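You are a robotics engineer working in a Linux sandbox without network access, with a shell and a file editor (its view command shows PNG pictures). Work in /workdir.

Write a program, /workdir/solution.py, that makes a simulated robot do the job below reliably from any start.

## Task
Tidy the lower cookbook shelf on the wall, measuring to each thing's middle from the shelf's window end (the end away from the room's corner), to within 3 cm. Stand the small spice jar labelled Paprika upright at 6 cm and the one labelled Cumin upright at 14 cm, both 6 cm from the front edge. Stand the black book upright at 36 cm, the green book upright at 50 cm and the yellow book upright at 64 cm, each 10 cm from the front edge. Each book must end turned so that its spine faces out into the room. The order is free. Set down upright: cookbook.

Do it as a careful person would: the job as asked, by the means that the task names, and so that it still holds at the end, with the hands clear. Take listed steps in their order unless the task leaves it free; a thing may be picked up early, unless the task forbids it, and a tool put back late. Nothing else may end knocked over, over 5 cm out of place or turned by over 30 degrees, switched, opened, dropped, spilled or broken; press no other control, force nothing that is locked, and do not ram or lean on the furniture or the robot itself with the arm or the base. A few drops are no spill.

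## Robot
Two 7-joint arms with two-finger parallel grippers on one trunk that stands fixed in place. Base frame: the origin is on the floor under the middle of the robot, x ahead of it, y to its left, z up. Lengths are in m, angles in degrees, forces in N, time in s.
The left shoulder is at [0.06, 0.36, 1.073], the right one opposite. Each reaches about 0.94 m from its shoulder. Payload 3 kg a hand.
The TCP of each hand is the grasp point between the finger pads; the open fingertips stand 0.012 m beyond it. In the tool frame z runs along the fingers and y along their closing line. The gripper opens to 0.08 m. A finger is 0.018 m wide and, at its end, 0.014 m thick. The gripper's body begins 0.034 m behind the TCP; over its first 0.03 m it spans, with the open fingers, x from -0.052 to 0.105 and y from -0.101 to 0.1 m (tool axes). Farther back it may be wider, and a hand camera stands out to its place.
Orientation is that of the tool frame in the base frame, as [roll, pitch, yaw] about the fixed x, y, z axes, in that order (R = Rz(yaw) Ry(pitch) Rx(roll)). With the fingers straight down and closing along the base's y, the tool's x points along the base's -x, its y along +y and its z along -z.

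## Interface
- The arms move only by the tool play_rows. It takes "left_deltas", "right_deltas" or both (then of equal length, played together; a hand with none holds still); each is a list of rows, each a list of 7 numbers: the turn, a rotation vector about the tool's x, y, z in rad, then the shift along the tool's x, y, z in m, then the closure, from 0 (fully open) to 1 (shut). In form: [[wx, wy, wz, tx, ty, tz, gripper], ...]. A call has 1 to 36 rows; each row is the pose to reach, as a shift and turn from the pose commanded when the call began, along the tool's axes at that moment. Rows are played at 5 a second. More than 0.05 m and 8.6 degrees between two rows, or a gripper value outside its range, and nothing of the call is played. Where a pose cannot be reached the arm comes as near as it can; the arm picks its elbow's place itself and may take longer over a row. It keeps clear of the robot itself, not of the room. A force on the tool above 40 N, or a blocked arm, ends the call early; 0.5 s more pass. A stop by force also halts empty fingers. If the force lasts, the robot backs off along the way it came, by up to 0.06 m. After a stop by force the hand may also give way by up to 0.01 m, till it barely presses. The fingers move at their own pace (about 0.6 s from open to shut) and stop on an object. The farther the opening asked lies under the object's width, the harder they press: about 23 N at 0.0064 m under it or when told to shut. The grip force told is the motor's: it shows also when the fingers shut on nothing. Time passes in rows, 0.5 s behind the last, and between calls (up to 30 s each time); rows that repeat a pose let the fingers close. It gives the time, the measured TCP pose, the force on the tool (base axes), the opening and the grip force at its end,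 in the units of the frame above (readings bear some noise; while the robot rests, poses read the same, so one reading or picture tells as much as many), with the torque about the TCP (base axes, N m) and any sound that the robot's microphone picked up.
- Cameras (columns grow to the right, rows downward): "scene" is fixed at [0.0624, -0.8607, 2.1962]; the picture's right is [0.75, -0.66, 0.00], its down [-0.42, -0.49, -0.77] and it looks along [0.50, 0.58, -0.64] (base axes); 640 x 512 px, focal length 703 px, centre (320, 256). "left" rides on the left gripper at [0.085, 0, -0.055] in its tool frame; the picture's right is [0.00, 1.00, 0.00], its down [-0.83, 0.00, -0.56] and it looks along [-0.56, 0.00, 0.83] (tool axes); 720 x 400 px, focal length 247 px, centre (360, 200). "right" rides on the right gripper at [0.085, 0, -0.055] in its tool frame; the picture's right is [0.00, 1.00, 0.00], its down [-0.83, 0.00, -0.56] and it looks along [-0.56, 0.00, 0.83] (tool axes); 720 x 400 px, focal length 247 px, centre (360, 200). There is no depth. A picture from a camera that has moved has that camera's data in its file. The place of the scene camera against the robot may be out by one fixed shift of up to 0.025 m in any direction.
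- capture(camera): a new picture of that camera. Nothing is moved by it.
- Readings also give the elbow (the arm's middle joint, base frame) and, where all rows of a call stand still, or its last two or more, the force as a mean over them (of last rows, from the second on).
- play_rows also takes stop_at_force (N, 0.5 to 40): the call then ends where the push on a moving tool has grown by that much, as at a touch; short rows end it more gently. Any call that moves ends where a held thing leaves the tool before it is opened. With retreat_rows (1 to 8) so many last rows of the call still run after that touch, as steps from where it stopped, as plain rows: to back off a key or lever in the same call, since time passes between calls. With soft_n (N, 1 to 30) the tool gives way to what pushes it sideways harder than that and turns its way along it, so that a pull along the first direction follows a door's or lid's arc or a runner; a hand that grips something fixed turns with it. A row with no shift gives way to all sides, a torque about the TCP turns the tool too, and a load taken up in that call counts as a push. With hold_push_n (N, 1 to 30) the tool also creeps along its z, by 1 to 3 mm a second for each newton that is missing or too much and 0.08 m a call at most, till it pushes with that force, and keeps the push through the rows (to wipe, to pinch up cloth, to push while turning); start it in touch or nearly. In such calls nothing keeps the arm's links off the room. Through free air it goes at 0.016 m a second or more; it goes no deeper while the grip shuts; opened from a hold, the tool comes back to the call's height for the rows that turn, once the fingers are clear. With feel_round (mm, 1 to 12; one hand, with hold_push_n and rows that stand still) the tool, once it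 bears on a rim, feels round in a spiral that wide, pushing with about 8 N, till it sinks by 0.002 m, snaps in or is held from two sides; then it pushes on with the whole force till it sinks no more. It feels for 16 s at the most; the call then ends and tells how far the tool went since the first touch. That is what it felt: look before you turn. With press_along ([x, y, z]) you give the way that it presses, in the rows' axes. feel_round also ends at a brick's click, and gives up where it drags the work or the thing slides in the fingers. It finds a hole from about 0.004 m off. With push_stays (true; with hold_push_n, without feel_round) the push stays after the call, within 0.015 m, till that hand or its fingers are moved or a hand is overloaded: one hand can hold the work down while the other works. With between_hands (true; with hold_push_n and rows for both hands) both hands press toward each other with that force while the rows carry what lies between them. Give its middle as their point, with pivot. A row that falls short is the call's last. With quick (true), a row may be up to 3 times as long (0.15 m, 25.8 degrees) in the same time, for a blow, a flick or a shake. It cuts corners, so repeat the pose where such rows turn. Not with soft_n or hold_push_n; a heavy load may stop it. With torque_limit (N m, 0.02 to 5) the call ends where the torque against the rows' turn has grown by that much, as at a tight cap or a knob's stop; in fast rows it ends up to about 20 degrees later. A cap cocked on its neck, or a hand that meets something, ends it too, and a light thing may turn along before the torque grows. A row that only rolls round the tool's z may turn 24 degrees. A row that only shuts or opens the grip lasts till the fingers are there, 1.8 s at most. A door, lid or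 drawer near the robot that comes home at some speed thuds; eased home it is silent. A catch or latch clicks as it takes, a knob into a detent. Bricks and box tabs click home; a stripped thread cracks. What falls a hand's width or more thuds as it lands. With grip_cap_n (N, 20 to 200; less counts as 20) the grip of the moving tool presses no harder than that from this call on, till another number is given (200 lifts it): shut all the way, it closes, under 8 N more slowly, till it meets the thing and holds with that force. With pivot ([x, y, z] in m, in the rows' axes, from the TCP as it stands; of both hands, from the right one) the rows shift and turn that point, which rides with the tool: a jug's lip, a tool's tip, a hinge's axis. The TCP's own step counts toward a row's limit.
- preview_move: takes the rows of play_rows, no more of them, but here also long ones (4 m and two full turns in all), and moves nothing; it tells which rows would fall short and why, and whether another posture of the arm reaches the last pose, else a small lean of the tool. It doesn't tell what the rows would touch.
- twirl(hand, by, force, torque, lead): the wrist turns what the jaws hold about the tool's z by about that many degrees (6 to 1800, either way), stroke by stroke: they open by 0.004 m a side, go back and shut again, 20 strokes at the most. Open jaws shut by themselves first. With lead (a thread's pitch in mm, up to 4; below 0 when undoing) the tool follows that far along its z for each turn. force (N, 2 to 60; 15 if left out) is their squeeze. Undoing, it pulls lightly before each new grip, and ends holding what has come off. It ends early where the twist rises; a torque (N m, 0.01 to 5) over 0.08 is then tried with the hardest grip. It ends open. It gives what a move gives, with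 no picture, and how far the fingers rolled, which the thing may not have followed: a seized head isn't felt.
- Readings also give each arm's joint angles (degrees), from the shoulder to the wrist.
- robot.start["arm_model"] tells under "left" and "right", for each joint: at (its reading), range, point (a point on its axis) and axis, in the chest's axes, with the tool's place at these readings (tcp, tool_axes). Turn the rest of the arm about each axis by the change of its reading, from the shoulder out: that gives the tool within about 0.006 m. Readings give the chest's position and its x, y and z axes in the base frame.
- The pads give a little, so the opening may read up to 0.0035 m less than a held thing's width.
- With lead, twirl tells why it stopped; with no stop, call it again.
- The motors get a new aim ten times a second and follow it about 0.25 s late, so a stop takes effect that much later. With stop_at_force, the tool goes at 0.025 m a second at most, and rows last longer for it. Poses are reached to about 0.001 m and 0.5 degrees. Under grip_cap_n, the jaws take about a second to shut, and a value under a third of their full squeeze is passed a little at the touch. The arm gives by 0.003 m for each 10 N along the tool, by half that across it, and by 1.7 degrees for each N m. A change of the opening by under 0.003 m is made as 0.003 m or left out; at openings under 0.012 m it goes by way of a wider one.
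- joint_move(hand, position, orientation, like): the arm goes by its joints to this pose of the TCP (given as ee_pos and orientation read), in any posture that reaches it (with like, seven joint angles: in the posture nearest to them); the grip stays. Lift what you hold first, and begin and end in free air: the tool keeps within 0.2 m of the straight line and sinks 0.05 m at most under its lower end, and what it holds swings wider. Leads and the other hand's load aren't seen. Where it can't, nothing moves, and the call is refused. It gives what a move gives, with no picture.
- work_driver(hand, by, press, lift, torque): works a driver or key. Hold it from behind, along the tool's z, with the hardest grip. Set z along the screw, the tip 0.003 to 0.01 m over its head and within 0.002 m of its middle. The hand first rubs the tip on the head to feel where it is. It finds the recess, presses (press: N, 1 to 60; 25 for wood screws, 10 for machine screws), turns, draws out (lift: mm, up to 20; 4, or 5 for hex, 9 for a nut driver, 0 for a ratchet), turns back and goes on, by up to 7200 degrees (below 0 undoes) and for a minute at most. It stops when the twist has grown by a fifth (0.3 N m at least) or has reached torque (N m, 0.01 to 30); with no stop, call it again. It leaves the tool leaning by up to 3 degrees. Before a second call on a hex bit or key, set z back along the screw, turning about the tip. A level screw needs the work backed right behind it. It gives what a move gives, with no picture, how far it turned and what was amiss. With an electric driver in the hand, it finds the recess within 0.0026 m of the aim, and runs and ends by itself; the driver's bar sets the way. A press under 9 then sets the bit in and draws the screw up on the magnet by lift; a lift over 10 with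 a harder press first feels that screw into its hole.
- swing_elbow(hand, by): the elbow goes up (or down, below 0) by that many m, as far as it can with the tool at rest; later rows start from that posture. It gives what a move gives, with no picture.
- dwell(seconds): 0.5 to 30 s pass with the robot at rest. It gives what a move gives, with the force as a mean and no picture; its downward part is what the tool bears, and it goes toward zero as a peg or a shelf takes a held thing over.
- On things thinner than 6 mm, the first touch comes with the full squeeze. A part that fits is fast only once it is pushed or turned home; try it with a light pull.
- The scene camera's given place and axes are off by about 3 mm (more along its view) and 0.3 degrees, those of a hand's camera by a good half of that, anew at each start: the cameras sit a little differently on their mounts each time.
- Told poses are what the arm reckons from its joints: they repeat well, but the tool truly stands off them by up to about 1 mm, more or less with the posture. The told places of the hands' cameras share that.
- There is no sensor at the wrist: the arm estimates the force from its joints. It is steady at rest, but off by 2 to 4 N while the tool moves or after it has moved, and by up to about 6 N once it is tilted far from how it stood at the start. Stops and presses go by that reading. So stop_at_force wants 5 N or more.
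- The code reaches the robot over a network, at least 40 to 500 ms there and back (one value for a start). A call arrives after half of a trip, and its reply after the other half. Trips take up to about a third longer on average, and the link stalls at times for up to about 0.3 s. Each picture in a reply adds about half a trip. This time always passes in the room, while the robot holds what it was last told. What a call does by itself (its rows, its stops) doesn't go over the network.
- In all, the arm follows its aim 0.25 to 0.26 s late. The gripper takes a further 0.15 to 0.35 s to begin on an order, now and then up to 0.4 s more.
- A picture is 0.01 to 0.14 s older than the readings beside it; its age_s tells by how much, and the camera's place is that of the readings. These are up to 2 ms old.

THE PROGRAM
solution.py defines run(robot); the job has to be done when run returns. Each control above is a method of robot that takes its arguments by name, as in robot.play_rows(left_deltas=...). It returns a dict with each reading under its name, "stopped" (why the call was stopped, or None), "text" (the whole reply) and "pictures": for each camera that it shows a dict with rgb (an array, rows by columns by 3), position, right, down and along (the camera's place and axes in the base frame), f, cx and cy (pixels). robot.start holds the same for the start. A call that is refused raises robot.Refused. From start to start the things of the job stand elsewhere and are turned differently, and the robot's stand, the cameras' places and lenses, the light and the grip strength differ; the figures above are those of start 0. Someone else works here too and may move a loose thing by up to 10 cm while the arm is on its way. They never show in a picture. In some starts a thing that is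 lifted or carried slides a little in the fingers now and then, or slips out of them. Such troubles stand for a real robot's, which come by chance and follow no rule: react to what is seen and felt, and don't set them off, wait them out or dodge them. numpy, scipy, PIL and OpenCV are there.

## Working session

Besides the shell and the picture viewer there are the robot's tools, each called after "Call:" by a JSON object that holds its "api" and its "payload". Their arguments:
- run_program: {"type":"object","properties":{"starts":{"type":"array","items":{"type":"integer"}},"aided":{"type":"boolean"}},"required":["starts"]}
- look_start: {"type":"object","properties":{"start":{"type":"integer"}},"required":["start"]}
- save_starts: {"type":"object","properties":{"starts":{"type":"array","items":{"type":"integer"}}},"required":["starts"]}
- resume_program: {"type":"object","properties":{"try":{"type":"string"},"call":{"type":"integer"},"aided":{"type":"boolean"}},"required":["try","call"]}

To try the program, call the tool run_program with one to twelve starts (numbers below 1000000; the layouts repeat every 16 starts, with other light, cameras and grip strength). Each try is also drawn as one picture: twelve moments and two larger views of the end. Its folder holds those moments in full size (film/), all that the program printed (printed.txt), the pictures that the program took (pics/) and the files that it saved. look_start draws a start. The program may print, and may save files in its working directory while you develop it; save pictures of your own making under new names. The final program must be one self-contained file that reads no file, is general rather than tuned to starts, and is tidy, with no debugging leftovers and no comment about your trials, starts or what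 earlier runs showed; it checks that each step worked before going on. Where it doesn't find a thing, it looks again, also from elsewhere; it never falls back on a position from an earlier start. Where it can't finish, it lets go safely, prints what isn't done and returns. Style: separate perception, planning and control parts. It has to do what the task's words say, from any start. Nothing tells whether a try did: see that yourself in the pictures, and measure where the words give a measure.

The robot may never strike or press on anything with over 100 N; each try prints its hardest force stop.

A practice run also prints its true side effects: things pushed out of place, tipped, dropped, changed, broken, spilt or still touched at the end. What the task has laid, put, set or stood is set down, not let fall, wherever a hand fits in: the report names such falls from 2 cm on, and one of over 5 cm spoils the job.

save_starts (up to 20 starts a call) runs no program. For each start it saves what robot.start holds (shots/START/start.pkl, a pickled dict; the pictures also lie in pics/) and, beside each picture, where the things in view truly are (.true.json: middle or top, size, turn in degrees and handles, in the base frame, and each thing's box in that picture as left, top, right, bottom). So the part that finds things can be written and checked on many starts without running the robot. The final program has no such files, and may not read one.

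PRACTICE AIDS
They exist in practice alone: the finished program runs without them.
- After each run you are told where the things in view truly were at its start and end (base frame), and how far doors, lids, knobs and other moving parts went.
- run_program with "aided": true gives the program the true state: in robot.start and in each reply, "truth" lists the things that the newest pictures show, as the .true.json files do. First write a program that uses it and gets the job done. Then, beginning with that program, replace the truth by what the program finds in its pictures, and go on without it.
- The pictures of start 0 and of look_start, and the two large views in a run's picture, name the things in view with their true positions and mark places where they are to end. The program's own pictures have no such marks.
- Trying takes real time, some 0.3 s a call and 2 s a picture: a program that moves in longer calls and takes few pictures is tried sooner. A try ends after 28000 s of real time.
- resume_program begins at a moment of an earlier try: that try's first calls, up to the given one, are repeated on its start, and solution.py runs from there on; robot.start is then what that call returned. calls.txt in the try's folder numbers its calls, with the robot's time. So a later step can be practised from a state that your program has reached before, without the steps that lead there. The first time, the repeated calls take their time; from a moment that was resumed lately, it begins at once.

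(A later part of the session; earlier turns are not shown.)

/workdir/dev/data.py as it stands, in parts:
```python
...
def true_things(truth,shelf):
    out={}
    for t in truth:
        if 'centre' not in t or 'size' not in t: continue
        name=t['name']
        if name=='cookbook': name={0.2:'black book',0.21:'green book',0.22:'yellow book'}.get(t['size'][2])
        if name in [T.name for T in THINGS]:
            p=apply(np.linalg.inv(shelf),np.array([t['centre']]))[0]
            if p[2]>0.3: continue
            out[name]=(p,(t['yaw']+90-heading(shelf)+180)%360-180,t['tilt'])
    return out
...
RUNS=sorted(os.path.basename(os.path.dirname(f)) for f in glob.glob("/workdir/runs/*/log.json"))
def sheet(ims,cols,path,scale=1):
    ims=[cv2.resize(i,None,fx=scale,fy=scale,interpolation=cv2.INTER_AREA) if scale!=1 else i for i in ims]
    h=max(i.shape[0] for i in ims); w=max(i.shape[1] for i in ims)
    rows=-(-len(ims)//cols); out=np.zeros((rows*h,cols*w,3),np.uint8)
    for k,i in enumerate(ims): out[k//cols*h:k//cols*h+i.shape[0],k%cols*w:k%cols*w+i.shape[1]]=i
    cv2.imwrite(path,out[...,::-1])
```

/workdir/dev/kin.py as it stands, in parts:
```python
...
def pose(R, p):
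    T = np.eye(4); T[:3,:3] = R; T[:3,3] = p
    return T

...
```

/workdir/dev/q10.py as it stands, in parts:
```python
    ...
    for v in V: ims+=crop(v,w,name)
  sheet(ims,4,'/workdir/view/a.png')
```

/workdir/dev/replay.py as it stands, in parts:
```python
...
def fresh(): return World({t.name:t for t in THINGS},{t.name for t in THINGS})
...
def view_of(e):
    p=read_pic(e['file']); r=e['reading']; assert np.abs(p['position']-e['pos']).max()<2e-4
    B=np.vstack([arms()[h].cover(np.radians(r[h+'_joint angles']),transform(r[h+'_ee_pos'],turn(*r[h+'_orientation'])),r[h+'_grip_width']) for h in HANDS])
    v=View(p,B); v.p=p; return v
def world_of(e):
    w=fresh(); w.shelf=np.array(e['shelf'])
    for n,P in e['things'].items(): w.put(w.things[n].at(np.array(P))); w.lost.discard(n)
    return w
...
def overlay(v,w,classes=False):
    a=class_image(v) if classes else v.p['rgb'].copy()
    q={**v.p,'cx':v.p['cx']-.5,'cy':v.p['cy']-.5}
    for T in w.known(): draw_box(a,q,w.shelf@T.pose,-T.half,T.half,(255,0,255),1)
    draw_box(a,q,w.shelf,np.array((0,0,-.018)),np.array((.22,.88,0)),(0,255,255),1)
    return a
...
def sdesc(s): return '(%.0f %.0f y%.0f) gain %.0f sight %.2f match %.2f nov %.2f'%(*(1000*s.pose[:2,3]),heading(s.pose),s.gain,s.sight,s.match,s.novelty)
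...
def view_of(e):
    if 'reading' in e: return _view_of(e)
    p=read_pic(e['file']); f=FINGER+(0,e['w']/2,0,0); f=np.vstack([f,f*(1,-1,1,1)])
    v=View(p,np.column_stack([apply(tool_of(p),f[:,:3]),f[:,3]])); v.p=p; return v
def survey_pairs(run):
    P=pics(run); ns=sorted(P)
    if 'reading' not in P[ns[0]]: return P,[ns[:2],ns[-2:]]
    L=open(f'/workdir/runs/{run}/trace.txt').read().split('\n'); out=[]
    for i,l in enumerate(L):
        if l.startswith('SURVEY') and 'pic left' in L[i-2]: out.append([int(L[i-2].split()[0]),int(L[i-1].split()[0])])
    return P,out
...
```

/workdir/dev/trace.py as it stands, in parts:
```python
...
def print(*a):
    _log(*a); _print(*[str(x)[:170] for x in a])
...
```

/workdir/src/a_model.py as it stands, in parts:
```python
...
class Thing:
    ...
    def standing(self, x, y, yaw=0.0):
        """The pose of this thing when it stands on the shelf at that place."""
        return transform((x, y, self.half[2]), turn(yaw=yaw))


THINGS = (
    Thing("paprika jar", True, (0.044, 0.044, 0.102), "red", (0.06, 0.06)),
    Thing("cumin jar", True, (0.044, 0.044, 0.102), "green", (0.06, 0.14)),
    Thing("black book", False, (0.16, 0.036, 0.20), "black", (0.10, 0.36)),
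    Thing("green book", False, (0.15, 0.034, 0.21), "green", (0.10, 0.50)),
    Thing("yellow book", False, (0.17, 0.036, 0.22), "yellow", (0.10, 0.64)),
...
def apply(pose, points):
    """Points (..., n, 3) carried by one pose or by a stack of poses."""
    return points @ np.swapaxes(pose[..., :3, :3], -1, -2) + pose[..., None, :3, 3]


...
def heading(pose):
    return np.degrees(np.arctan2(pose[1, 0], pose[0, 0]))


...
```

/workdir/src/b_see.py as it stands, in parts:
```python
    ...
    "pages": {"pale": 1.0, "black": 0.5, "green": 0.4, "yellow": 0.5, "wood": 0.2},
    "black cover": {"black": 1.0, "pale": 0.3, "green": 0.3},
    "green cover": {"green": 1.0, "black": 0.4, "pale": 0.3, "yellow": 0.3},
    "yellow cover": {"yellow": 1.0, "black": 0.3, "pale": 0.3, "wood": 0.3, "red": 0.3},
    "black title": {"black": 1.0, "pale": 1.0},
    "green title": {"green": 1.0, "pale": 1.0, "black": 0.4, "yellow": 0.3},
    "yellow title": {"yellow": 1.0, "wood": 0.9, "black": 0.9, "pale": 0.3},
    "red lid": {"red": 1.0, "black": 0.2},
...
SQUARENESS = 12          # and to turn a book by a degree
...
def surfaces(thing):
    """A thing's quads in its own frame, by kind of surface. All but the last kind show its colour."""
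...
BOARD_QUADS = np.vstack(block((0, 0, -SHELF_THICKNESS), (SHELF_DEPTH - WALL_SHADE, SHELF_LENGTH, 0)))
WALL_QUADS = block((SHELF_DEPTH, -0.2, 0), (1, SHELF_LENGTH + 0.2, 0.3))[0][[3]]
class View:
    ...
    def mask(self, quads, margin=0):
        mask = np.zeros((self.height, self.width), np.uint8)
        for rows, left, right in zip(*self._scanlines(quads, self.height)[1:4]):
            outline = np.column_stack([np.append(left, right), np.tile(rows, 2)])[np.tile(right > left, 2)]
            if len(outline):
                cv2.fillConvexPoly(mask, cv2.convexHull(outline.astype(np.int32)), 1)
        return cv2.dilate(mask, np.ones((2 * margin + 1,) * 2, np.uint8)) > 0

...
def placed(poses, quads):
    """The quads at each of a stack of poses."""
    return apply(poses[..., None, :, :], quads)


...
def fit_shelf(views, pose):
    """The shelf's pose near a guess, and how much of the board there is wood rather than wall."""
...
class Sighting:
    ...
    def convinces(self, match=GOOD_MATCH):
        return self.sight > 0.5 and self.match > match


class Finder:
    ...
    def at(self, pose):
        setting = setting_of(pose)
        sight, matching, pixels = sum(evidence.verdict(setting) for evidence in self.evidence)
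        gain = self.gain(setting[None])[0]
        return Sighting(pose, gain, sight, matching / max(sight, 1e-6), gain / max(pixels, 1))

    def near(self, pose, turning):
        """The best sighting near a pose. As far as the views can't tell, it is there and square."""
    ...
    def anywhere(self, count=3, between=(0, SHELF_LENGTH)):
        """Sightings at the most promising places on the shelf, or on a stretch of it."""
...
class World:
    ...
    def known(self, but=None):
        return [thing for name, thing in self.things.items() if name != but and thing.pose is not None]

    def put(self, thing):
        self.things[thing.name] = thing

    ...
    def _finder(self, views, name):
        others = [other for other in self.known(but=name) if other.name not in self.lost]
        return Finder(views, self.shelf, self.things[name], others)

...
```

Call:
{"api": "run_program", "payload": {"starts": [101,102,103,104,107,108,112,113,114,115]}}

```text
start 101: the program ran to its end; ended at 239 s after 143 calls; force stops 0; side effects: none; picture: runs/013_start101/film.png
truly, at the start (base frame, m): paprika jar middle [0.521, 0.322, 1.209], turned 16.0 degrees; lower cookbook shelf top [0.46, 0.445, 1.16], turned 135.0 degrees; cumin jar middle [0.407, 0.45, 1.209], turned -135.0 degrees; cookbook middle [0.327, 0.543, 1.26], turned -45.0 degrees; cookbook middle [0.262, 0.6, 1.265], turned -45.0 degrees; cookbook middle [0.206, 0.671, 1.27], turned -45.0 degrees; cumin jar flip lid middle [0.406, 0.451, 1.261], turned to -0.0 degrees (shut 0.0, open 125.0); cookbook middle [0.235, 0.655, 1.531], turned -43.0 degrees; paprika jar flip lid middle [0.521, 0.321, 1.261], turned to -0.0 degrees (shut 0.0, open 125.0); waffle iron switch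 middle [0.672, -0.283, 0.935], turned to -0.0 degrees (shut 0.0, open 44.0); woven basket middle [0.618, 0.25, 1.57], turned -45.0 degrees; waffle iron lid middle [0.779, -0.196, 1.005], turned to -0.0 degrees (shut 0.0, open 100.0); waffle iron middle [0.781, -0.194, 0.95], turned -45.0 degrees
truly, at the end (base frame, m): paprika jar middle [0.693, 0.141, 1.209], turned -4.0 degrees; cumin jar middle [0.637, 0.197, 1.209], turned -175.0 degrees; cookbook middle [0.513, 0.385, 1.26], turned -46.0 degrees; cookbook middle [0.408, 0.479, 1.265], turned -45.0 degrees; cookbook middle [0.315, 0.581, 1.27], turned -46.0 degrees; cookbook middle [0.235, 0.655, 1.531], turned -43.0 degrees; cumin jar flip lid middle [0.637, 0.197, 1.261], turned to -0.0 degrees (shut 0.0, open 125.0); paprika jar flip lid middle [0.693, 0.14, 1.261], turned to -0.0 degrees (shut 0.0, open 125.0); woven basket middle [0.618, 0.25, 1.57], turned -45.0 degrees
truly, parts that move: cumin jar flip lid turns from 0 (shut) to 125 (open) degrees: -0 at the start, -0 to -0 on the way, -0 at the end; paprika jar flip lid turns from 0 (shut) to 125 (open) degrees: -0 at the start, -0 to -0 on the way, -0 at the end; waffle iron switch turns from 0 (shut) to 44 (open) degrees: -0 at the start, -0 to -0 on the way, -0 at the end; waffle iron lid turns from 0 (shut) to 100 (open) degrees: -0 at the start, -0 to -0 on the way, -0 at the end
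SURVEY pap(66 310) cum(73 482) bla(83 605 y-0) gre(74 689 y0) yel(82 778 y0)
MOVE pap right c0.9 p12 y45 up z0.065 d0.020 
MOVE cum right c1.7 p22 y15 up z0.069 d0.019 
MOVE bla right c0.9 p-0 y-0 up z0.100 d0.017 
MOVE gre left c3.1 p40 y0 down z0.192 d0.011 
MOVE yel left c2.3 p40 y0 down z0.202 d0.023 
SURVEY pap(62 59) cum(61 138) bla(107 363 y-0) gre(92 502 y0) yel(97 640 y2)
Done: both jars and all three books stand in their places.
END cpu 29 real 626

start 102: the program ran to its end; ended at 247 s after 144 calls; force stops 0; side effects: none; picture: runs/013_start102/film.png
truly, at the start (base frame, m): paprika jar middle [0.593, -0.227, 1.209], turned -148.0 degrees; lower cookbook shelf top [0.64, -0.01, 1.16], turned 90.0 degrees; cumin jar middle [0.595, -0.089, 1.209], turned 47.0 degrees; cookbook middle [0.615, 0.153, 1.26], turned -90.0 degrees; cookbook middle [0.61, 0.239, 1.265], turned -90.0 degrees; cookbook middle [0.62, 0.329, 1.27], turned -90.0 degrees; paprika jar flip lid middle [0.593, -0.226, 1.261], turned to -0.0 degrees (shut 0.0, open 125.0); cumin jar flip lid middle [0.596, -0.09, 1.261], turned to -0.0 degrees (shut 0.0, open 125.0); woven basket middle [0.614, -0.26, 1.57], turned -90.0 degrees; cookbook middle [0.629, 0.297, 1.531], turned -88.0 degrees
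truly, at the end (base frame, m): paprika jar middle [0.585, -0.387, 1.209], turned -158.0 degrees; cumin jar middle [0.586, -0.308, 1.209], turned 47.0 degrees; cookbook middle [0.626, -0.089, 1.26], turned -90.0 degrees; cookbook middle [0.627, 0.053, 1.265], turned -90.0 degrees; cookbook middle [0.629, 0.192, 1.27], turned -90.0 degrees; cumin jar flip lid middle [0.586, -0.309, 1.261], turned to -0.0 degrees (shut 0.0, open 125.0); woven basket middle [0.614, -0.26, 1.57], turned -90.0 degrees; cookbook middle [0.629, 0.297, 1.531], turned -88.0 degrees; paprika jar flip lid middle [0.585, -0.387, 1.261], turned to -0.0 degrees (shut 0.0, open 125.0)
truly, parts that move: paprika jar flip lid turns from 0 (shut) to 125 (open) degrees: -0 at the start, -0 to -0 on the way, -0 at the end; cumin jar flip lid turns from 0 (shut) to 125 (open) degrees: -0 at the start, -0 to -0 on the way, -0 at the end; waffle iron lid turns from 0 (shut) to 100 (open) degrees: -0 at the start, -0 to -0 on the way, -0 at the end
SURVEY pap(64 223) cum(64 359) bla(86 602 y0) gre(78 685 y0) yel(88 776 y0)
MOVE pap right c1.2 p22 y-15 up z0.069 d0.019 
MOVE cum left c0.6 p12 y0 up z0.065 d0.019 
MOVE bla left c0.7 p-0 y0 up z0.100 d0.023 
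MOVE gre right c0.8 p-0 y0 up z0.100 d0.023 
MOVE yel right c0.6 p-0 y0 up z0.100 d0.029 
SURVEY pap(54 62) cum(54 139) bla(98 361 y0) gre(95 501 y1) yel(96 640 y2)
Done: both jars and all three books stand in their places.
END cpu 30 real 660

start 103: the program ran to its end; ended at 264 s after 150 calls; force stops 0; side effects: none; picture: runs/013_start103/film.png
truly, at the start (base frame, m): paprika jar middle [0.708, -0.012, 1.209], turned -95.0 degrees; lower cookbook shelf top [0.74, 0.09, 1.16], turned 90.0 degrees; cumin jar middle [0.726, 0.148, 1.209], turned 135.0 degrees; cookbook middle [0.715, 0.253, 1.26], turned -90.0 degrees; cookbook middle [0.71, 0.339, 1.265], turned -90.0 degrees; cookbook middle [0.72, 0.429, 1.27], turned -90.0 degrees; paprika jar flip lid middle [0.707, -0.012, 1.261], turned to -0.0 degrees (shut 0.0, open 125.0); woven basket middle [0.714, -0.16, 1.57], turned -90.0 degrees; cumin jar flip lid middle [0.727, 0.149, 1.261], turned to -0.0 degrees (shut 0.0, open 125.0); cookbook middle [0.729, 0.397, 1.531], turned -88.0 degrees
truly, at the end (base frame, m): paprika jar middle [0.692, -0.288, 1.209], turned -120.0 degrees; cumin jar middle [0.689, -0.207, 1.209], turned 79.0 degrees; cookbook middle [0.715, 0.008, 1.26], turned -91.0 degrees; cookbook middle [0.728, 0.152, 1.265], turned -90.0 degrees; cookbook middle [0.729, 0.292, 1.27], turned -90.0 degrees; cumin jar flip lid middle [0.69, -0.208, 1.261], turned to -0.0 degrees (shut 0.0, open 125.0); woven basket middle [0.714, -0.16, 1.57], turned -90.0 degrees; paprika jar flip lid middle [0.691, -0.288, 1.261], turned to -0.0 degrees (shut 0.0, open 125.0); cookbook middle [0.729, 0.397, 1.531], turned -88.0 degrees
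truly, parts that move: paprika jar flip lid turns from 0 (shut) to 125 (open) degrees: -0 at the start, -0 to -0 on the way, -0 at the end; cumin jar flip lid turns from 0 (shut) to 125 (open) degrees: -0 at the start, -0 to -0 on the way, -0 at the end; waffle iron lid turns from 0 (shut) to 100 (open) degrees: -0 at the start, -0 to -0 on the way, -0 at the end; water filter tap turns from 0 (shut) to 45 (open) degrees: 0 at the start, 0 to 0 on the way, 0 at the end
SURVEY pap(75 334) cum(95 495) bla(89 600 y0) gre(84 687 y0) yel(91 778 y-0)
MOVE pap right c0.6 p12 y0 up z0.065 d0.019 
MOVE cum left c1.7 p12 y30 up z0.065 d0.019 
MOVE bla right c0.7 p-0 y0 up z0.100 d0.023 
Looking again: stopped in row 10 (right hand): the force on the tool changed by as much as was asked; the commanded pose now lies on the row's line, as far along as the t
SURVEY pap(61 61) cum(54 140) bla(86 356 y0) gre(84 687 y0) yel(89 778 y-0)
MOVE gre left c2.2 p8 y0 up z0.100 d0.019 
MOVE yel left c1.4 p8 y-0 up z0.100 d0.013 
SURVEY pap(62 62) cum(55 141) bla(88 357 y0) gre(98 498 y1) yel(101 639 y1)
Done: both jars and all three books stand in their places.
END cpu 34 real 675

start 104: the program ran to its end; ended at 248 s after 157 calls; force stops 0; side effects: none; picture: runs/013_start104/film.png
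truly, at the start (base frame, m): paprika jar middle [0.755, -0.114, 1.209], turned -174.0 degrees; lower cookbook shelf top [0.79, 0.04, 1.16], turned 90.0 degrees; cumin jar middle [0.753, -0.006, 1.209], turned 107.0 degrees; cookbook middle [0.765, 0.203, 1.26], turned -90.0 degrees; cookbook middle [0.76, 0.289, 1.265], turned -90.0 degrees; cookbook middle [0.77, 0.379, 1.27], turned -90.0 degrees; woven basket middle [0.764, -0.21, 1.57], turned -90.0 degrees; paprika jar flip lid middle [0.755, -0.113, 1.261], turned to -0.0 degrees (shut 0.0, open 125.0); cookbook middle [0.779, 0.347, 1.531], turned -88.0 degrees
truly, at the end (base frame, m): paprika jar middle [0.736, -0.339, 1.209], turned 162.0 degrees; lower cookbook shelf top [0.79, 0.04, 1.16], turned 90.0 degrees; cumin jar middle [0.739, -0.259, 1.209], turned 83.0 degrees; cookbook middle [0.782, -0.041, 1.26], turned -91.0 degrees; cookbook middle [0.779, 0.099, 1.265], turned -90.0 degrees; cookbook middle [0.783, 0.239, 1.27], turned -90.0 degrees; cumin jar flip lid middle [0.74, -0.26, 1.261], turned to -0.0 degrees (shut 0.0, open 125.0); woven basket middle [0.764, -0.21, 1.57], turned -90.0 degrees; paprika jar flip lid middle [0.736, -0.338, 1.261], turned to -0.0 degrees (shut 0.0, open 125.0); cookbook middle [0.779, 0.347, 1.531], turned -88.0 degrees
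truly, parts that move: paprika jar flip lid turns from 0 (shut) to 125 (open) degrees: -0 at the start, -0 to -0 on the way, -0 at the end; cumin jar flip lid turns from 0 (shut) to 125 (open) degrees: -0 at the start, -0 to -0 on the way, -0 at the end; waffle iron lid turns from 0 (shut) to 100 (open) degrees: -0 at the start, -0 to -0 on the way, -0 at the end; water filter tap turns from 0 (shut) to 45 (open) degrees: 0 at the start, 0 to 0 on the way, 0 at the end
SURVEY pap(76 286) cum(74 393) bla(89 605 y0) gre(80 690 y1) yel(50 829 y61)
MOVE pap right c1.2 p12 y0 up z0.065 d0.019 
MOVE cum right c0.5 p12 y0 up z0.065 d0.019 
MOVE bla right c0.6 p-0 y0 up z0.100 d0.017 
MOVE gre left c3.2 p8 y1 up z0.100 d0.013 
Looking again: the yellow book seems to have moved
SURVEY pap(53 59) cum(58 138) bla(104 357 y-1) gre(67 594 y-1) yel(90 780 y-1)
MOVE gre left c1.0 p-0 y-1 up z0.100 d0.023 
MOVE yel left c1.1 p8 y-1 up z0.100 d0.025 
SURVEY pap(54 59) cum(58 138) bla(103 357 y-1) gre(98 498 y-1) yel(102 639 y-1)
Done: both jars and all three books stand in their places.
END cpu 30 real 638

start 107: the program ran to its end; ended at 285 s after 157 calls; force stops 0; side effects: none; picture: runs/013_start107/film.png
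truly, at the start (base frame, m): paprika jar middle [0.688, 0.025, 1.209], turned 163.0 degrees; lower cookbook shelf top [0.74, 0.09, 1.16], turned 90.0 degrees; cumin jar middle [0.68, 0.191, 1.209], turned -91.0 degrees; cookbook middle [0.715, 0.253, 1.26], turned -90.0 degrees; cookbook middle [0.71, 0.339, 1.265], turned -90.0 degrees; cookbook middle [0.72, 0.429, 1.27], turned -90.0 degrees; paprika jar flip lid middle [0.688, 0.026, 1.261], turned to -0.0 degrees (shut 0.0, open 125.0); woven basket middle [0.714, -0.16, 1.57], turned -90.0 degrees; cumin jar flip lid middle [0.679, 0.191, 1.261], turned to -0.0 degrees (shut 0.0, open 125.0); cookbook middle [0.729, 0.397, 1.531], turned -88.0 degrees
truly, at the end (base frame, m): paprika jar middle [0.691, -0.289, 1.209], turned 138.0 degrees; cumin jar middle [0.695, -0.208, 1.209], turned -151.0 degrees; cookbook middle [0.727, 0.012, 1.26], turned -90.0 degrees; cookbook middle [0.733, 0.151, 1.265], turned -90.0 degrees; cookbook middle [0.731, 0.29, 1.27], turned -90.0 degrees; cumin jar flip lid middle [0.695, -0.207, 1.261], turned to -0.0 degrees (shut 0.0, open 125.0); paprika jar flip lid middle [0.692, -0.288, 1.261], turned to -0.0 degrees (shut 0.0, open 125.0); cookbook middle [0.729, 0.397, 1.531], turned -88.0 degrees; woven basket middle [0.714, -0.16, 1.57], turned -90.0 degrees
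truly, parts that move: paprika jar flip lid turns from 0 (shut) to 125 (open) degrees: -0 at the start, -0 to -0 on the way, -0 at the end; cumin jar flip lid turns from 0 (shut) to 125 (open) degrees: -0 at the start, -0 to -0 on the way, -0 at the end; waffle iron lid turns from 0 (shut) to 100 (open) degrees: -0 at the start, -0 to -0 on the way, -0 at the end; water filter tap turns from 0 (shut) to 45 (open) degrees: 0 at the start, 0 to 0 on the way, 0 at the end
SURVEY pap(57 373) cum(50 538) bla(88 601 y0) gre(81 687 y0) yel(90 779 y-0)
MOVE pap right c0.6 p12 y0 up z0.065 d0.019 
MOVE cum left c1.1 p12 y60 up z0.065 d0.021 
MOVE bla right c0.6 p-0 y0 up z0.100 d0.023 
MOVE gre left c1.7 p8 y0 up z0.100 d0.013 
MOVE yel left c0.7 p8 y-0 up z0.100 d0.025 
SURVEY pap(58 63) cum(62 142) bla(97 361 y1) gre(101 498 y1) yel(100 639 y2)
Done: both jars and all three books stand in their places.
END cpu 33 real 730

start 108: the program ran to its end; ended at 283 s after 152 calls; force stops 0; side effects: none; picture: runs/013_start108/film.png
truly, at the start (base frame, m): paprika jar middle [0.783, -0.045, 1.209], turned -153.0 degrees; lower cookbook shelf top [0.84, -0.01, 1.16], turned 90.0 degrees; cumin jar middle [0.775, 0.045, 1.209], turned 43.0 degrees; cookbook middle [0.815, 0.153, 1.26], turned -90.0 degrees; cookbook middle [0.81, 0.239, 1.265], turned -90.0 degrees; cookbook middle [0.82, 0.329, 1.27], turned -90.0 degrees; paprika jar flip lid middle [0.783, -0.044, 1.261], turned to -0.0 degrees (shut 0.0, open 125.0); cumin jar flip lid middle [0.776, 0.044, 1.261], turned to -0.0 degrees (shut 0.0, open 125.0); woven basket middle [0.814, -0.26, 1.57], turned -90.0 degrees; cookbook middle [0.829, 0.297, 1.531], turned -88.0 degrees
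truly, at the end (base frame, m): paprika jar middle [0.788, -0.391, 1.209], turned 172.0 degrees; cumin jar middle [0.792, -0.311, 1.209], turned 2.0 degrees; cookbook middle [0.83, -0.091, 1.26], turned -90.0 degrees; cookbook middle [0.83, 0.049, 1.265], turned -90.0 degrees; cookbook middle [0.828, 0.19, 1.27], turned -90.0 degrees; cumin jar flip lid middle [0.792, -0.312, 1.261], turned to -0.0 degrees (shut 0.0, open 125.0); paprika jar flip lid middle [0.788, -0.39, 1.261], turned to -0.0 degrees (shut 0.0, open 125.0); cookbook middle [0.829, 0.297, 1.531], turned -88.0 degrees; woven basket middle [0.814, -0.26, 1.57], turned -90.0 degrees
truly, parts that move: paprika jar flip lid turns from 0 (shut) to 125 (open) degrees: -0 at the start, -0 to -0 on the way, -0 at the end; cumin jar flip lid turns from 0 (shut) to 125 (open) degrees: -0 at the start, -0 to -0 on the way, -0 at the end; waffle iron lid turns from 0 (shut) to 100 (open) degrees: -0 at the start, -0 to -0 on the way, -0 at the end
SURVEY pap(50 408) cum(40 497) bla(83 605 y-1) gre(78 690 y0) yel(85 781 y0)
MOVE pap right c1.0 p12 y60 up z0.065 d0.021 
MOVE cum right c1.4 p12 y15 up z0.065 d0.019 
MOVE bla right c0.6 p-0 y-1 up z0.100 d0.023 
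MOVE gre left c2.3 p8 y0 up z0.100 d0.019 
MOVE yel left c1.7 p34 y0 down z0.198 d0.021 
SURVEY pap(61 60) cum(59 138) bla(104 365 y2) gre(97 498 y1) yel(92 641 y1)
Done: both jars and all three books stand in their places.
END cpu 34 real 722

start 112: the program ran to its end; ended at 267 s after 151 calls; force stops 0; side effects: none; picture: runs/013_start112/film.png
truly, at the start (base frame, m): paprika jar middle [0.673, -0.189, 1.209], turned -150.0 degrees; cumin jar middle [0.657, -0.11, 1.209], turned -140.0 degrees; cookbook middle [0.715, 0.153, 1.26], turned -90.0 degrees; cookbook middle [0.71, 0.239, 1.265], turned -90.0 degrees; cookbook middle [0.72, 0.329, 1.27], turned -90.0 degrees; paprika jar flip lid middle [0.673, -0.188, 1.261], turned to -0.0 degrees (shut 0.0, open 125.0); cumin jar flip lid middle [0.656, -0.109, 1.261], turned to -0.0 degrees (shut 0.0, open 125.0); cookbook middle [0.729, 0.297, 1.531], turned -88.0 degrees; woven basket middle [0.714, -0.26, 1.57], turned -90.0 degrees
truly, at the end (base frame, m): paprika jar middle [0.689, -0.39, 1.209], turned -170.0 degrees; cumin jar middle [0.69, -0.311, 1.209], turned -165.0 degrees; cookbook middle [0.729, -0.09, 1.26], turned -90.0 degrees; cookbook middle [0.728, 0.05, 1.265], turned -90.0 degrees; cookbook middle [0.725, 0.189, 1.27], turned -90.0 degrees; cumin jar flip lid middle [0.69, -0.31, 1.261], turned to -0.0 degrees (shut 0.0, open 125.0); woven basket middle [0.714, -0.26, 1.57], turned -90.0 degrees; paprika jar flip lid middle [0.689, -0.389, 1.261], turned to -0.0 degrees (shut 0.0, open 125.0); cookbook middle [0.729, 0.297, 1.531], turned -88.0 degrees
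truly, parts that move: paprika jar flip lid turns from 0 (shut) to 125 (open) degrees: -0 at the start, -0 to -0 on the way, -0 at the end; cumin jar flip lid turns from 0 (shut) to 125 (open) degrees: -0 at the start, -0 to -0 on the way, -0 at the end; waffle iron lid turns from 0 (shut) to 100 (open) degrees: -0 at the start, -0 to -0 on the way, -0 at the end
SURVEY pap(44 262) cum(25 339) bla(87 602 y-0) gre(81 687 y0) yel(90 778 y0)
MOVE pap right c1.0 p12 y45 up z0.065 d0.020 
MOVE cum right c1.3 p22 y0 up z0.069 d0.019 
MOVE bla left c0.8 p-0 y-0 up z0.100 d0.023 
MOVE gre right c0.9 p8 y0 up z0.100 d0.019 
MOVE yel left c1.3 p34 y0 down z0.198 d0.021 
SURVEY pap(59 61) cum(58 139) bla(102 362 y0) gre(97 499 y1) yel(94 639 y1)
Done: both jars and all three books stand in their places.
END cpu 36 real 696

start 113: the program ran to its end; ended at 284 s after 144 calls; force stops 0; side effects: none; picture: runs/013_start113/film.png
truly, at the start (base frame, m): paprika jar middle [0.756, -0.207, 1.209], turned -150.0 degrees; cumin jar middle [0.757, 0.031, 1.209], turned -146.0 degrees; cookbook middle [0.765, 0.203, 1.26], turned -90.0 degrees; cookbook middle [0.76, 0.289, 1.265], turned -90.0 degrees; cookbook middle [0.77, 0.379, 1.27], turned -90.0 degrees
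truly, at the end (base frame, m): paprika jar middle [0.745, -0.343, 1.209], turned -160.0 degrees; cumin jar middle [0.746, -0.264, 1.209], turned -171.0 degrees; cookbook middle [0.784, -0.042, 1.26], turned -90.0 degrees; cookbook middle [0.782, 0.1, 1.265], turned -90.0 degrees; cookbook middle [0.778, 0.238, 1.27], turned -90.0 degrees; cumin jar flip lid middle [0.746, -0.263, 1.261], turned to -0.0 degrees (shut 0.0, open 125.0); woven basket middle [0.764, -0.21, 1.57], turned -90.0 degrees; cookbook middle [0.779, 0.347, 1.531], turned -88.0 degrees; paprika jar flip lid middle [0.744, -0.342, 1.261], turned to -0.0 degrees (shut 0.0, open 125.0)
truly, parts that move: paprika jar flip lid turns from 0 (shut) to 125 (open) degrees: -0 at the start, -0 to -0 on the way, -0 at the end; cumin jar flip lid turns from 0 (shut) to 125 (open) degrees: -0 at the start, -0 to -0 on the way, -0 at the end; waffle iron lid turns from 0 (shut) to 100 (open) degrees: -0 at the start, -0 to -0 on the way, -0 at the end
SURVEY pap(73 196) cum(73 432) bla(85 604 y-1) gre(80 688 y-1) yel(89 780 y-0)
MOVE pap right c0.8 p12 y-15 up z0.065 d0.019 
MOVE cum right c0.5 p12 y0 up z0.065 d0.019 
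MOVE bla right c0.5 p-0 y-1 up z0.100 d0.023 
MOVE gre left c2.4 p40 y-1 down z0.192 d0.011 
MOVE yel left c1.5 p22 y-0 up z0.175 d0.019 
SURVEY pap(63 59) cum(62 138) bla(108 364 y0) gre(97 499 y2) yel(94 638 y1)
Done: both jars and all three books stand in their places.
END cpu 27 real 701

start 114: the program ran to its end; ended at 245 s after 139 calls; force stops 0; side effects: none; picture: runs/013_start114/film.png
truly, at the start (base frame, m): paprika jar middle [0.686, -0.224, 1.209], turned -22.0 degrees; lower cookbook shelf top [0.74, -0.01, 1.16], turned 90.0 degrees; cumin jar middle [0.667, -0.108, 1.209], turned 86.0 degrees; cookbook middle [0.715, 0.153, 1.26], turned -90.0 degrees; cookbook middle [0.71, 0.239, 1.265], turned -90.0 degrees; cookbook middle [0.72, 0.329, 1.27], turned -90.0 degrees; paprika jar flip lid middle [0.686, -0.225, 1.261], turned to -0.0 degrees (shut 0.0, open 125.0); cumin jar flip lid middle [0.668, -0.108, 1.261], turned to -0.0 degrees (shut 0.0, open 125.0); woven basket middle [0.714, -0.26, 1.57], turned -90.0 degrees
truly, at the end (base frame, m): paprika jar middle [0.692, -0.396, 1.209], turned -29.0 degrees; lower cookbook shelf top [0.74, -0.01, 1.16], turned 90.0 degrees; cumin jar middle [0.696, -0.313, 1.209], turned 61.0 degrees; cookbook middle [0.731, -0.093, 1.26], turned -90.0 degrees; cookbook middle [0.73, 0.047, 1.265], turned -90.0 degrees; cookbook middle [0.727, 0.188, 1.27], turned -90.0 degrees; cumin jar flip lid middle [0.697, -0.313, 1.261], turned to -0.0 degrees (shut 0.0, open 125.0); woven basket middle [0.714, -0.26, 1.57], turned -90.0 degrees; paprika jar flip lid middle [0.692, -0.397, 1.261], turned to -0.0 degrees (shut 0.0, open 125.0); cookbook middle [0.729, 0.297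, 1.531], turned -88.0 degrees
truly, parts that move: paprika jar flip lid turns from 0 (shut) to 125 (open) degrees: -0 at the start, -0 to -0 on the way, -0 at the end; cumin jar flip lid turns from 0 (shut) to 125 (open) degrees: -0 at the start, -0 to -0 on the way, -0 at the end; waffle iron lid turns from 0 (shut) to 100 (open) degrees: -0 at the start, -0 to -0 on the way, -0 at the end
SURVEY pap(55 226) cum(36 342) bla(89 604 y0) gre(83 689 y0) yel(93 781 y-1)
MOVE pap right c1.3 p22 y30 up z0.069 d0.020 
MOVE cum right c1.0 p12 y0 up z0.065 d0.019 
MOVE bla right c0.5 p-0 y0 up z0.100 d0.023 
MOVE gre right c0.5 p-0 y0 up z0.100 d0.023 
MOVE yel left c1.7 p22 y-1 up z0.175 d0.013 
SURVEY pap(62 53) cum(64 137) bla(101 357 y0) gre(100 496 y2) yel(99 638 y2)
Done: both jars and all three books stand in their places.
END cpu 26 real 640

start 115: the program ran to its end; ended at 255 s after 144 calls; force stops 0; side effects: none; picture: runs/013_start115/film.png
truly, at the start (base frame, m): paprika jar middle [0.653, -0.198, 1.209], turned 15.0 degrees; lower cookbook shelf top [0.69, -0.01, 1.16], turned 90.0 degrees; cumin jar middle [0.638, -0.043, 1.209], turned -180.0 degrees; cookbook middle [0.665, 0.153, 1.26], turned -90.0 degrees; cookbook middle [0.66, 0.239, 1.265], turned -90.0 degrees; cookbook middle [0.67, 0.329, 1.27], turned -90.0 degrees; cookbook middle [0.679, 0.297, 1.531], turned -88.0 degrees; cumin jar flip lid middle [0.638, -0.042, 1.261], turned to -0.0 degrees (shut 0.0, open 125.0); woven basket middle [0.664, -0.26, 1.57], turned -90.0 degrees; paprika jar flip lid middle [0.653, -0.199, 1.261], turned to -0.0 degrees (shut 0.0, open 125.0)
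truly, at the end (base frame, m): paprika jar middle [0.637, -0.388, 1.209], turned 5.0 degrees; cumin jar middle [0.639, -0.31, 1.209], turned 155.0 degrees; cookbook middle [0.68, -0.091, 1.26], turned -90.0 degrees; cookbook middle [0.679, 0.051, 1.265], turned -90.0 degrees; cookbook middle [0.678, 0.189, 1.27], turned -90.0 degrees; cumin jar flip lid middle [0.639, -0.309, 1.261], turned to -0.0 degrees (shut 0.0, open 125.0); woven basket middle [0.664, -0.26, 1.57], turned -90.0 degrees; cookbook middle [0.679, 0.297, 1.531], turned -88.0 degrees; paprika jar flip lid middle [0.637, -0.389, 1.261], turned to -0.0 degrees (shut 0.0, open 125.0)
truly, parts that move: cumin jar flip lid turns from 0 (shut) to 125 (open) degrees: -0 at the start, -0 to -0 on the way, -0 at the end; paprika jar flip lid turns from 0 (shut) to 125 (open) degrees: -0 at the start, -0 to -0 on the way, -0 at the end; waffle iron lid turns from 0 (shut) to 100 (open) degrees: -0 at the start, -0 to -0 on the way, -0 at the end; water filter tap turns from 0 (shut) to 45 (open) degrees: 0 at the start, 0 to 0 on the way, 0 at the end
SURVEY pap(72 251) cum(55 409) bla(84 604 y-0) gre(78 689 y0) yel(88 780 y0)
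MOVE pap right c0.9 p22 y-15 up z0.069 d0.019 
MOVE cum right c0.5 p12 y0 up z0.065 d0.019 
MOVE bla right c0.5 p-0 y-0 up z0.100 d0.023 
MOVE gre right c0.5 p-0 y0 up z0.100 d0.023 
MOVE yel left c1.6 p8 y0 up z0.100 d0.025 
SURVEY pap(57 61) cum(57 140) bla(100 361 y0) gre(96 501 y0) yel(95 641 y0)
Done: both jars and all three books stand in their places.
END cpu 27 real 677
```

```bash
cd /workdir; cat > dev/q13.py <<'EOF'
from replay import *
run=sys.argv[1]; P,pairs=survey_pairs(run); pr=pairs[int(sys.argv[2])]; V=[view_of(P[n]) for n in pr]
w=world_of(P[pr[0]]); w.shelf=np.array(P[max(P)]['shelf'])
for m,T in itertools.product((.3,.55),sorted(THINGS,key=lambda t:t.is_jar)):
    f=w._finder(V,T.name); lp=w.things[T.name].pose; ss=f.anywhere()+([] if lp is None else [f.near(lp,True)])
    if T.name.startswith(sys.argv[3]):
        for s in ss: print(T.name,sdesc(s))
    best=max((s for s in ss if s.convinces(m)),key=lambda s:s.gain-SQUARENESS*abs(heading(s.pose)),default=None)
    if best: w.put(T.at(best.pose)); w.lost.discard(T.name)
if len(sys.argv)>4:
    T=[t for t in THINGS if t.name.startswith(sys.argv[3])][0]; f=w._finder(V,T.name); print('true',sdesc(f.near(T.standing(*eval(sys.argv[4])),True)))
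sheet([overlay(v,w,c) for c in (False,True) for v in V],2,'/workdir/view/a.png')
EOF
python3 dev/q13.py 013_start104 0 yel .09,.779
```

```text
yellow book (100 841 y-63) gain 11225 sight 6.29 match 0.73 nov 0.54
yellow book (50 829 y61) gain 11416 sight 4.70 match 0.74 nov 0.57
yellow book (97 841 y-67) gain 11276 sight 6.29 match 0.73 nov 0.53
yellow book (100 841 y-63) gain 11266 sight 6.32 match 0.73 nov 0.54
yellow book (50 829 y61) gain 11463 sight 4.73 match 0.74 nov 0.57
yellow book (97 841 y-67) gain 11317 sight 6.33 match 0.73 nov 0.53
yellow book (50 829 y61) gain 11463 sight 4.73 match 0.74 nov 0.57
true (90 782 y-0) gain 9146 sight 3.50 match 0.91 nov 0.81
```

View /workdir/view/a.png

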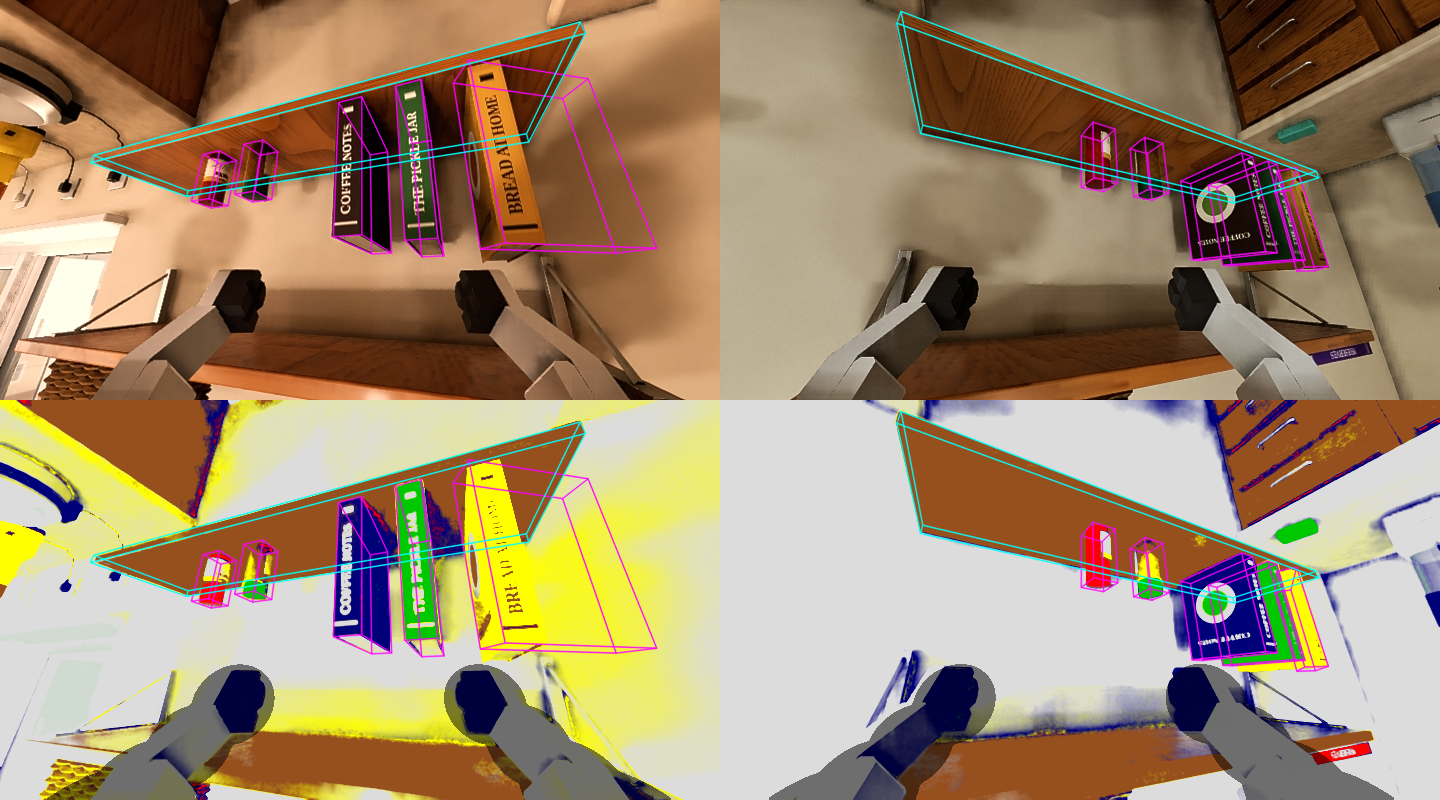

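```bash
cd /workdir; cat > dev/q11.py <<'EOF'
from replay import *
rows=[]
for run in [r for r in RUNS[1:] if not r.startswith('012')]:
    P,pairs=survey_pairs(run); V=[view_of(P[n]) for n in pairs[0]]; S=fit_shelf(V,P[pairs[0][0]]['S'])[0]
    pr=pairs[-1]; w=fresh(); w.shelf=S
    for T in THINGS: w.put(T.at(T.standing(*T.goal)))
    for n in pr:
        v=view_of(P[n])
        r,g,b=cv2.split(np.log(cv2.GaussianBlur(v.p['rgb'].astype(np.float32),(0,0),.7)+8)); warm,sunny=r-g,g-b; hue=warm-.29*sunny
        er=lambda m,k=3:cv2.erode(m.astype(np.uint8),np.ones((k,k)))>0
        def reg(name,kind,sel,k=5):
            T=w.things[name]; m=er(v.mask(placed(S@T.pose,surfaces(T)[kind][sel])),k)
            ey=apply(np.linalg.inv(S),v.eye[None])[0,1]
            for O in w.known(but=name):
                if abs(O.pose[1,3]-ey)<abs(T.pose[1,3]-ey):
                    for q in surfaces(O).values(): m&=~v.mask(placed(S@O.pose,q),3)
            return m&(v.clear>0)
        ye=reg('yellow book','yellow cover',slice(0,2))|reg('yellow book','yellow title',slice(None)); ye&=(r>4.2)&(sunny>.45)
        gr=(reg('green book','green cover',slice(0,2))|reg('green book','green title',slice(None)))&(r<4.5)
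        bl=(reg('black book','black cover',slice(0,2))|reg('black book','black title',slice(None)))&(r<4.5)&(warm>0)
        oth=np.zeros_like(ye)
        for O in w.known():
            for q in surfaces(O).values(): oth|=v.mask(placed(S@O.pose,q),5)
        bo=er(v.mask(placed(S,BOARD_QUADS)),5)&~oth&(v.clear>0); wa=er(v.mask(placed(S,WALL_QUADS)),7)&~oth&(v.clear>0)
        pale=(sunny<.6)&(r>4.8)&(r<5.5)
        q=lambda a,m,ps:np.percentile(a[m],ps) if m.sum()>20 else np.full(len(ps),np.nan)
        rows.append([np.median(sunny[pale]),np.median(hue[pale]),*q(sunny,ye,(10,50)),*q(sunny,wa,(50,97)),*q(sunny,bo,(5,50)),*q(sunny,bl,(90,)),*q(hue,ye,(90,)),*q(hue,bo,(10,)),*q(hue,gr,(80,)),*q(hue,wa,(3,)),*q(hue,bl,(10,))])
rows=np.array(rows); np.save('/workdir/dev/col.npy',rows)
names='ref_su ref_hue ye10 ye50 wa50 wa97 bo5 bo50 bl90 hye90 hbo10 hgr80 hwa3 hbl10'.split()
for i,n in enumerate(names):
    c=rows[:,i]; ref=rows[:,1 if i>=9 else 0]; ok=~np.isnan(c); k=np.polyfit(ref[ok],c[ok],1)[0]
    print('%7s'%n,'raw %5.2f %5.2f %5.2f'%tuple(np.percentile(c[ok],(0,50,100))),' minus ref %5.2f %5.2f %5.2f'%tuple(np.percentile((c-ref)[ok],(0,50,100))),' slope %.2f'%k)
EOF
python3 dev/q11.py 2>/dev/null
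```

```text
 ref_su raw  0.07  0.20  0.35  minus ref  0.00  0.00  0.00  slope 1.00
ref_hue raw  0.01  0.06  0.19  minus ref -0.23 -0.13 -0.03  slope 0.44
   ye10 raw  0.66  0.88  1.05  minus ref  0.45  0.68  0.87  slope 0.07
   ye50 raw  0.92  1.06  1.25  minus ref  0.72  0.85  1.04  slope 0.64
   wa50 raw  0.07  0.19  0.35  minus ref -0.12 -0.00  0.11  slope 1.00
   wa97 raw  0.22  0.34  0.49  minus ref  0.07  0.14  0.22  slope 0.93
    bo5 raw  0.34  0.60  0.77  minus ref  0.19  0.38  0.55  slope 0.63
   bo50 raw  0.73  0.90  1.07  minus ref  0.60  0.70  0.78  slope 1.01
   bl90 raw  0.12  0.28  0.55  minus ref -0.11  0.10  0.31  slope 0.08
  hye90 raw  0.05  0.16  0.27  minus ref  0.00  0.08  0.17  slope 1.05
  hbo10 raw  0.23  0.29  0.41  minus ref  0.17  0.23  0.26  slope 0.79
  hgr80 raw -0.81 -0.46 -0.05  minus ref -0.89 -0.51 -0.24  slope 2.07
   hwa3 raw -0.03  0.03  0.11  minus ref -0.11 -0.04 -0.01  slope 0.61
  hbl10 raw  0.02  0.21  0.37  minus ref -0.05  0.16  0.28  slope 0.60
```

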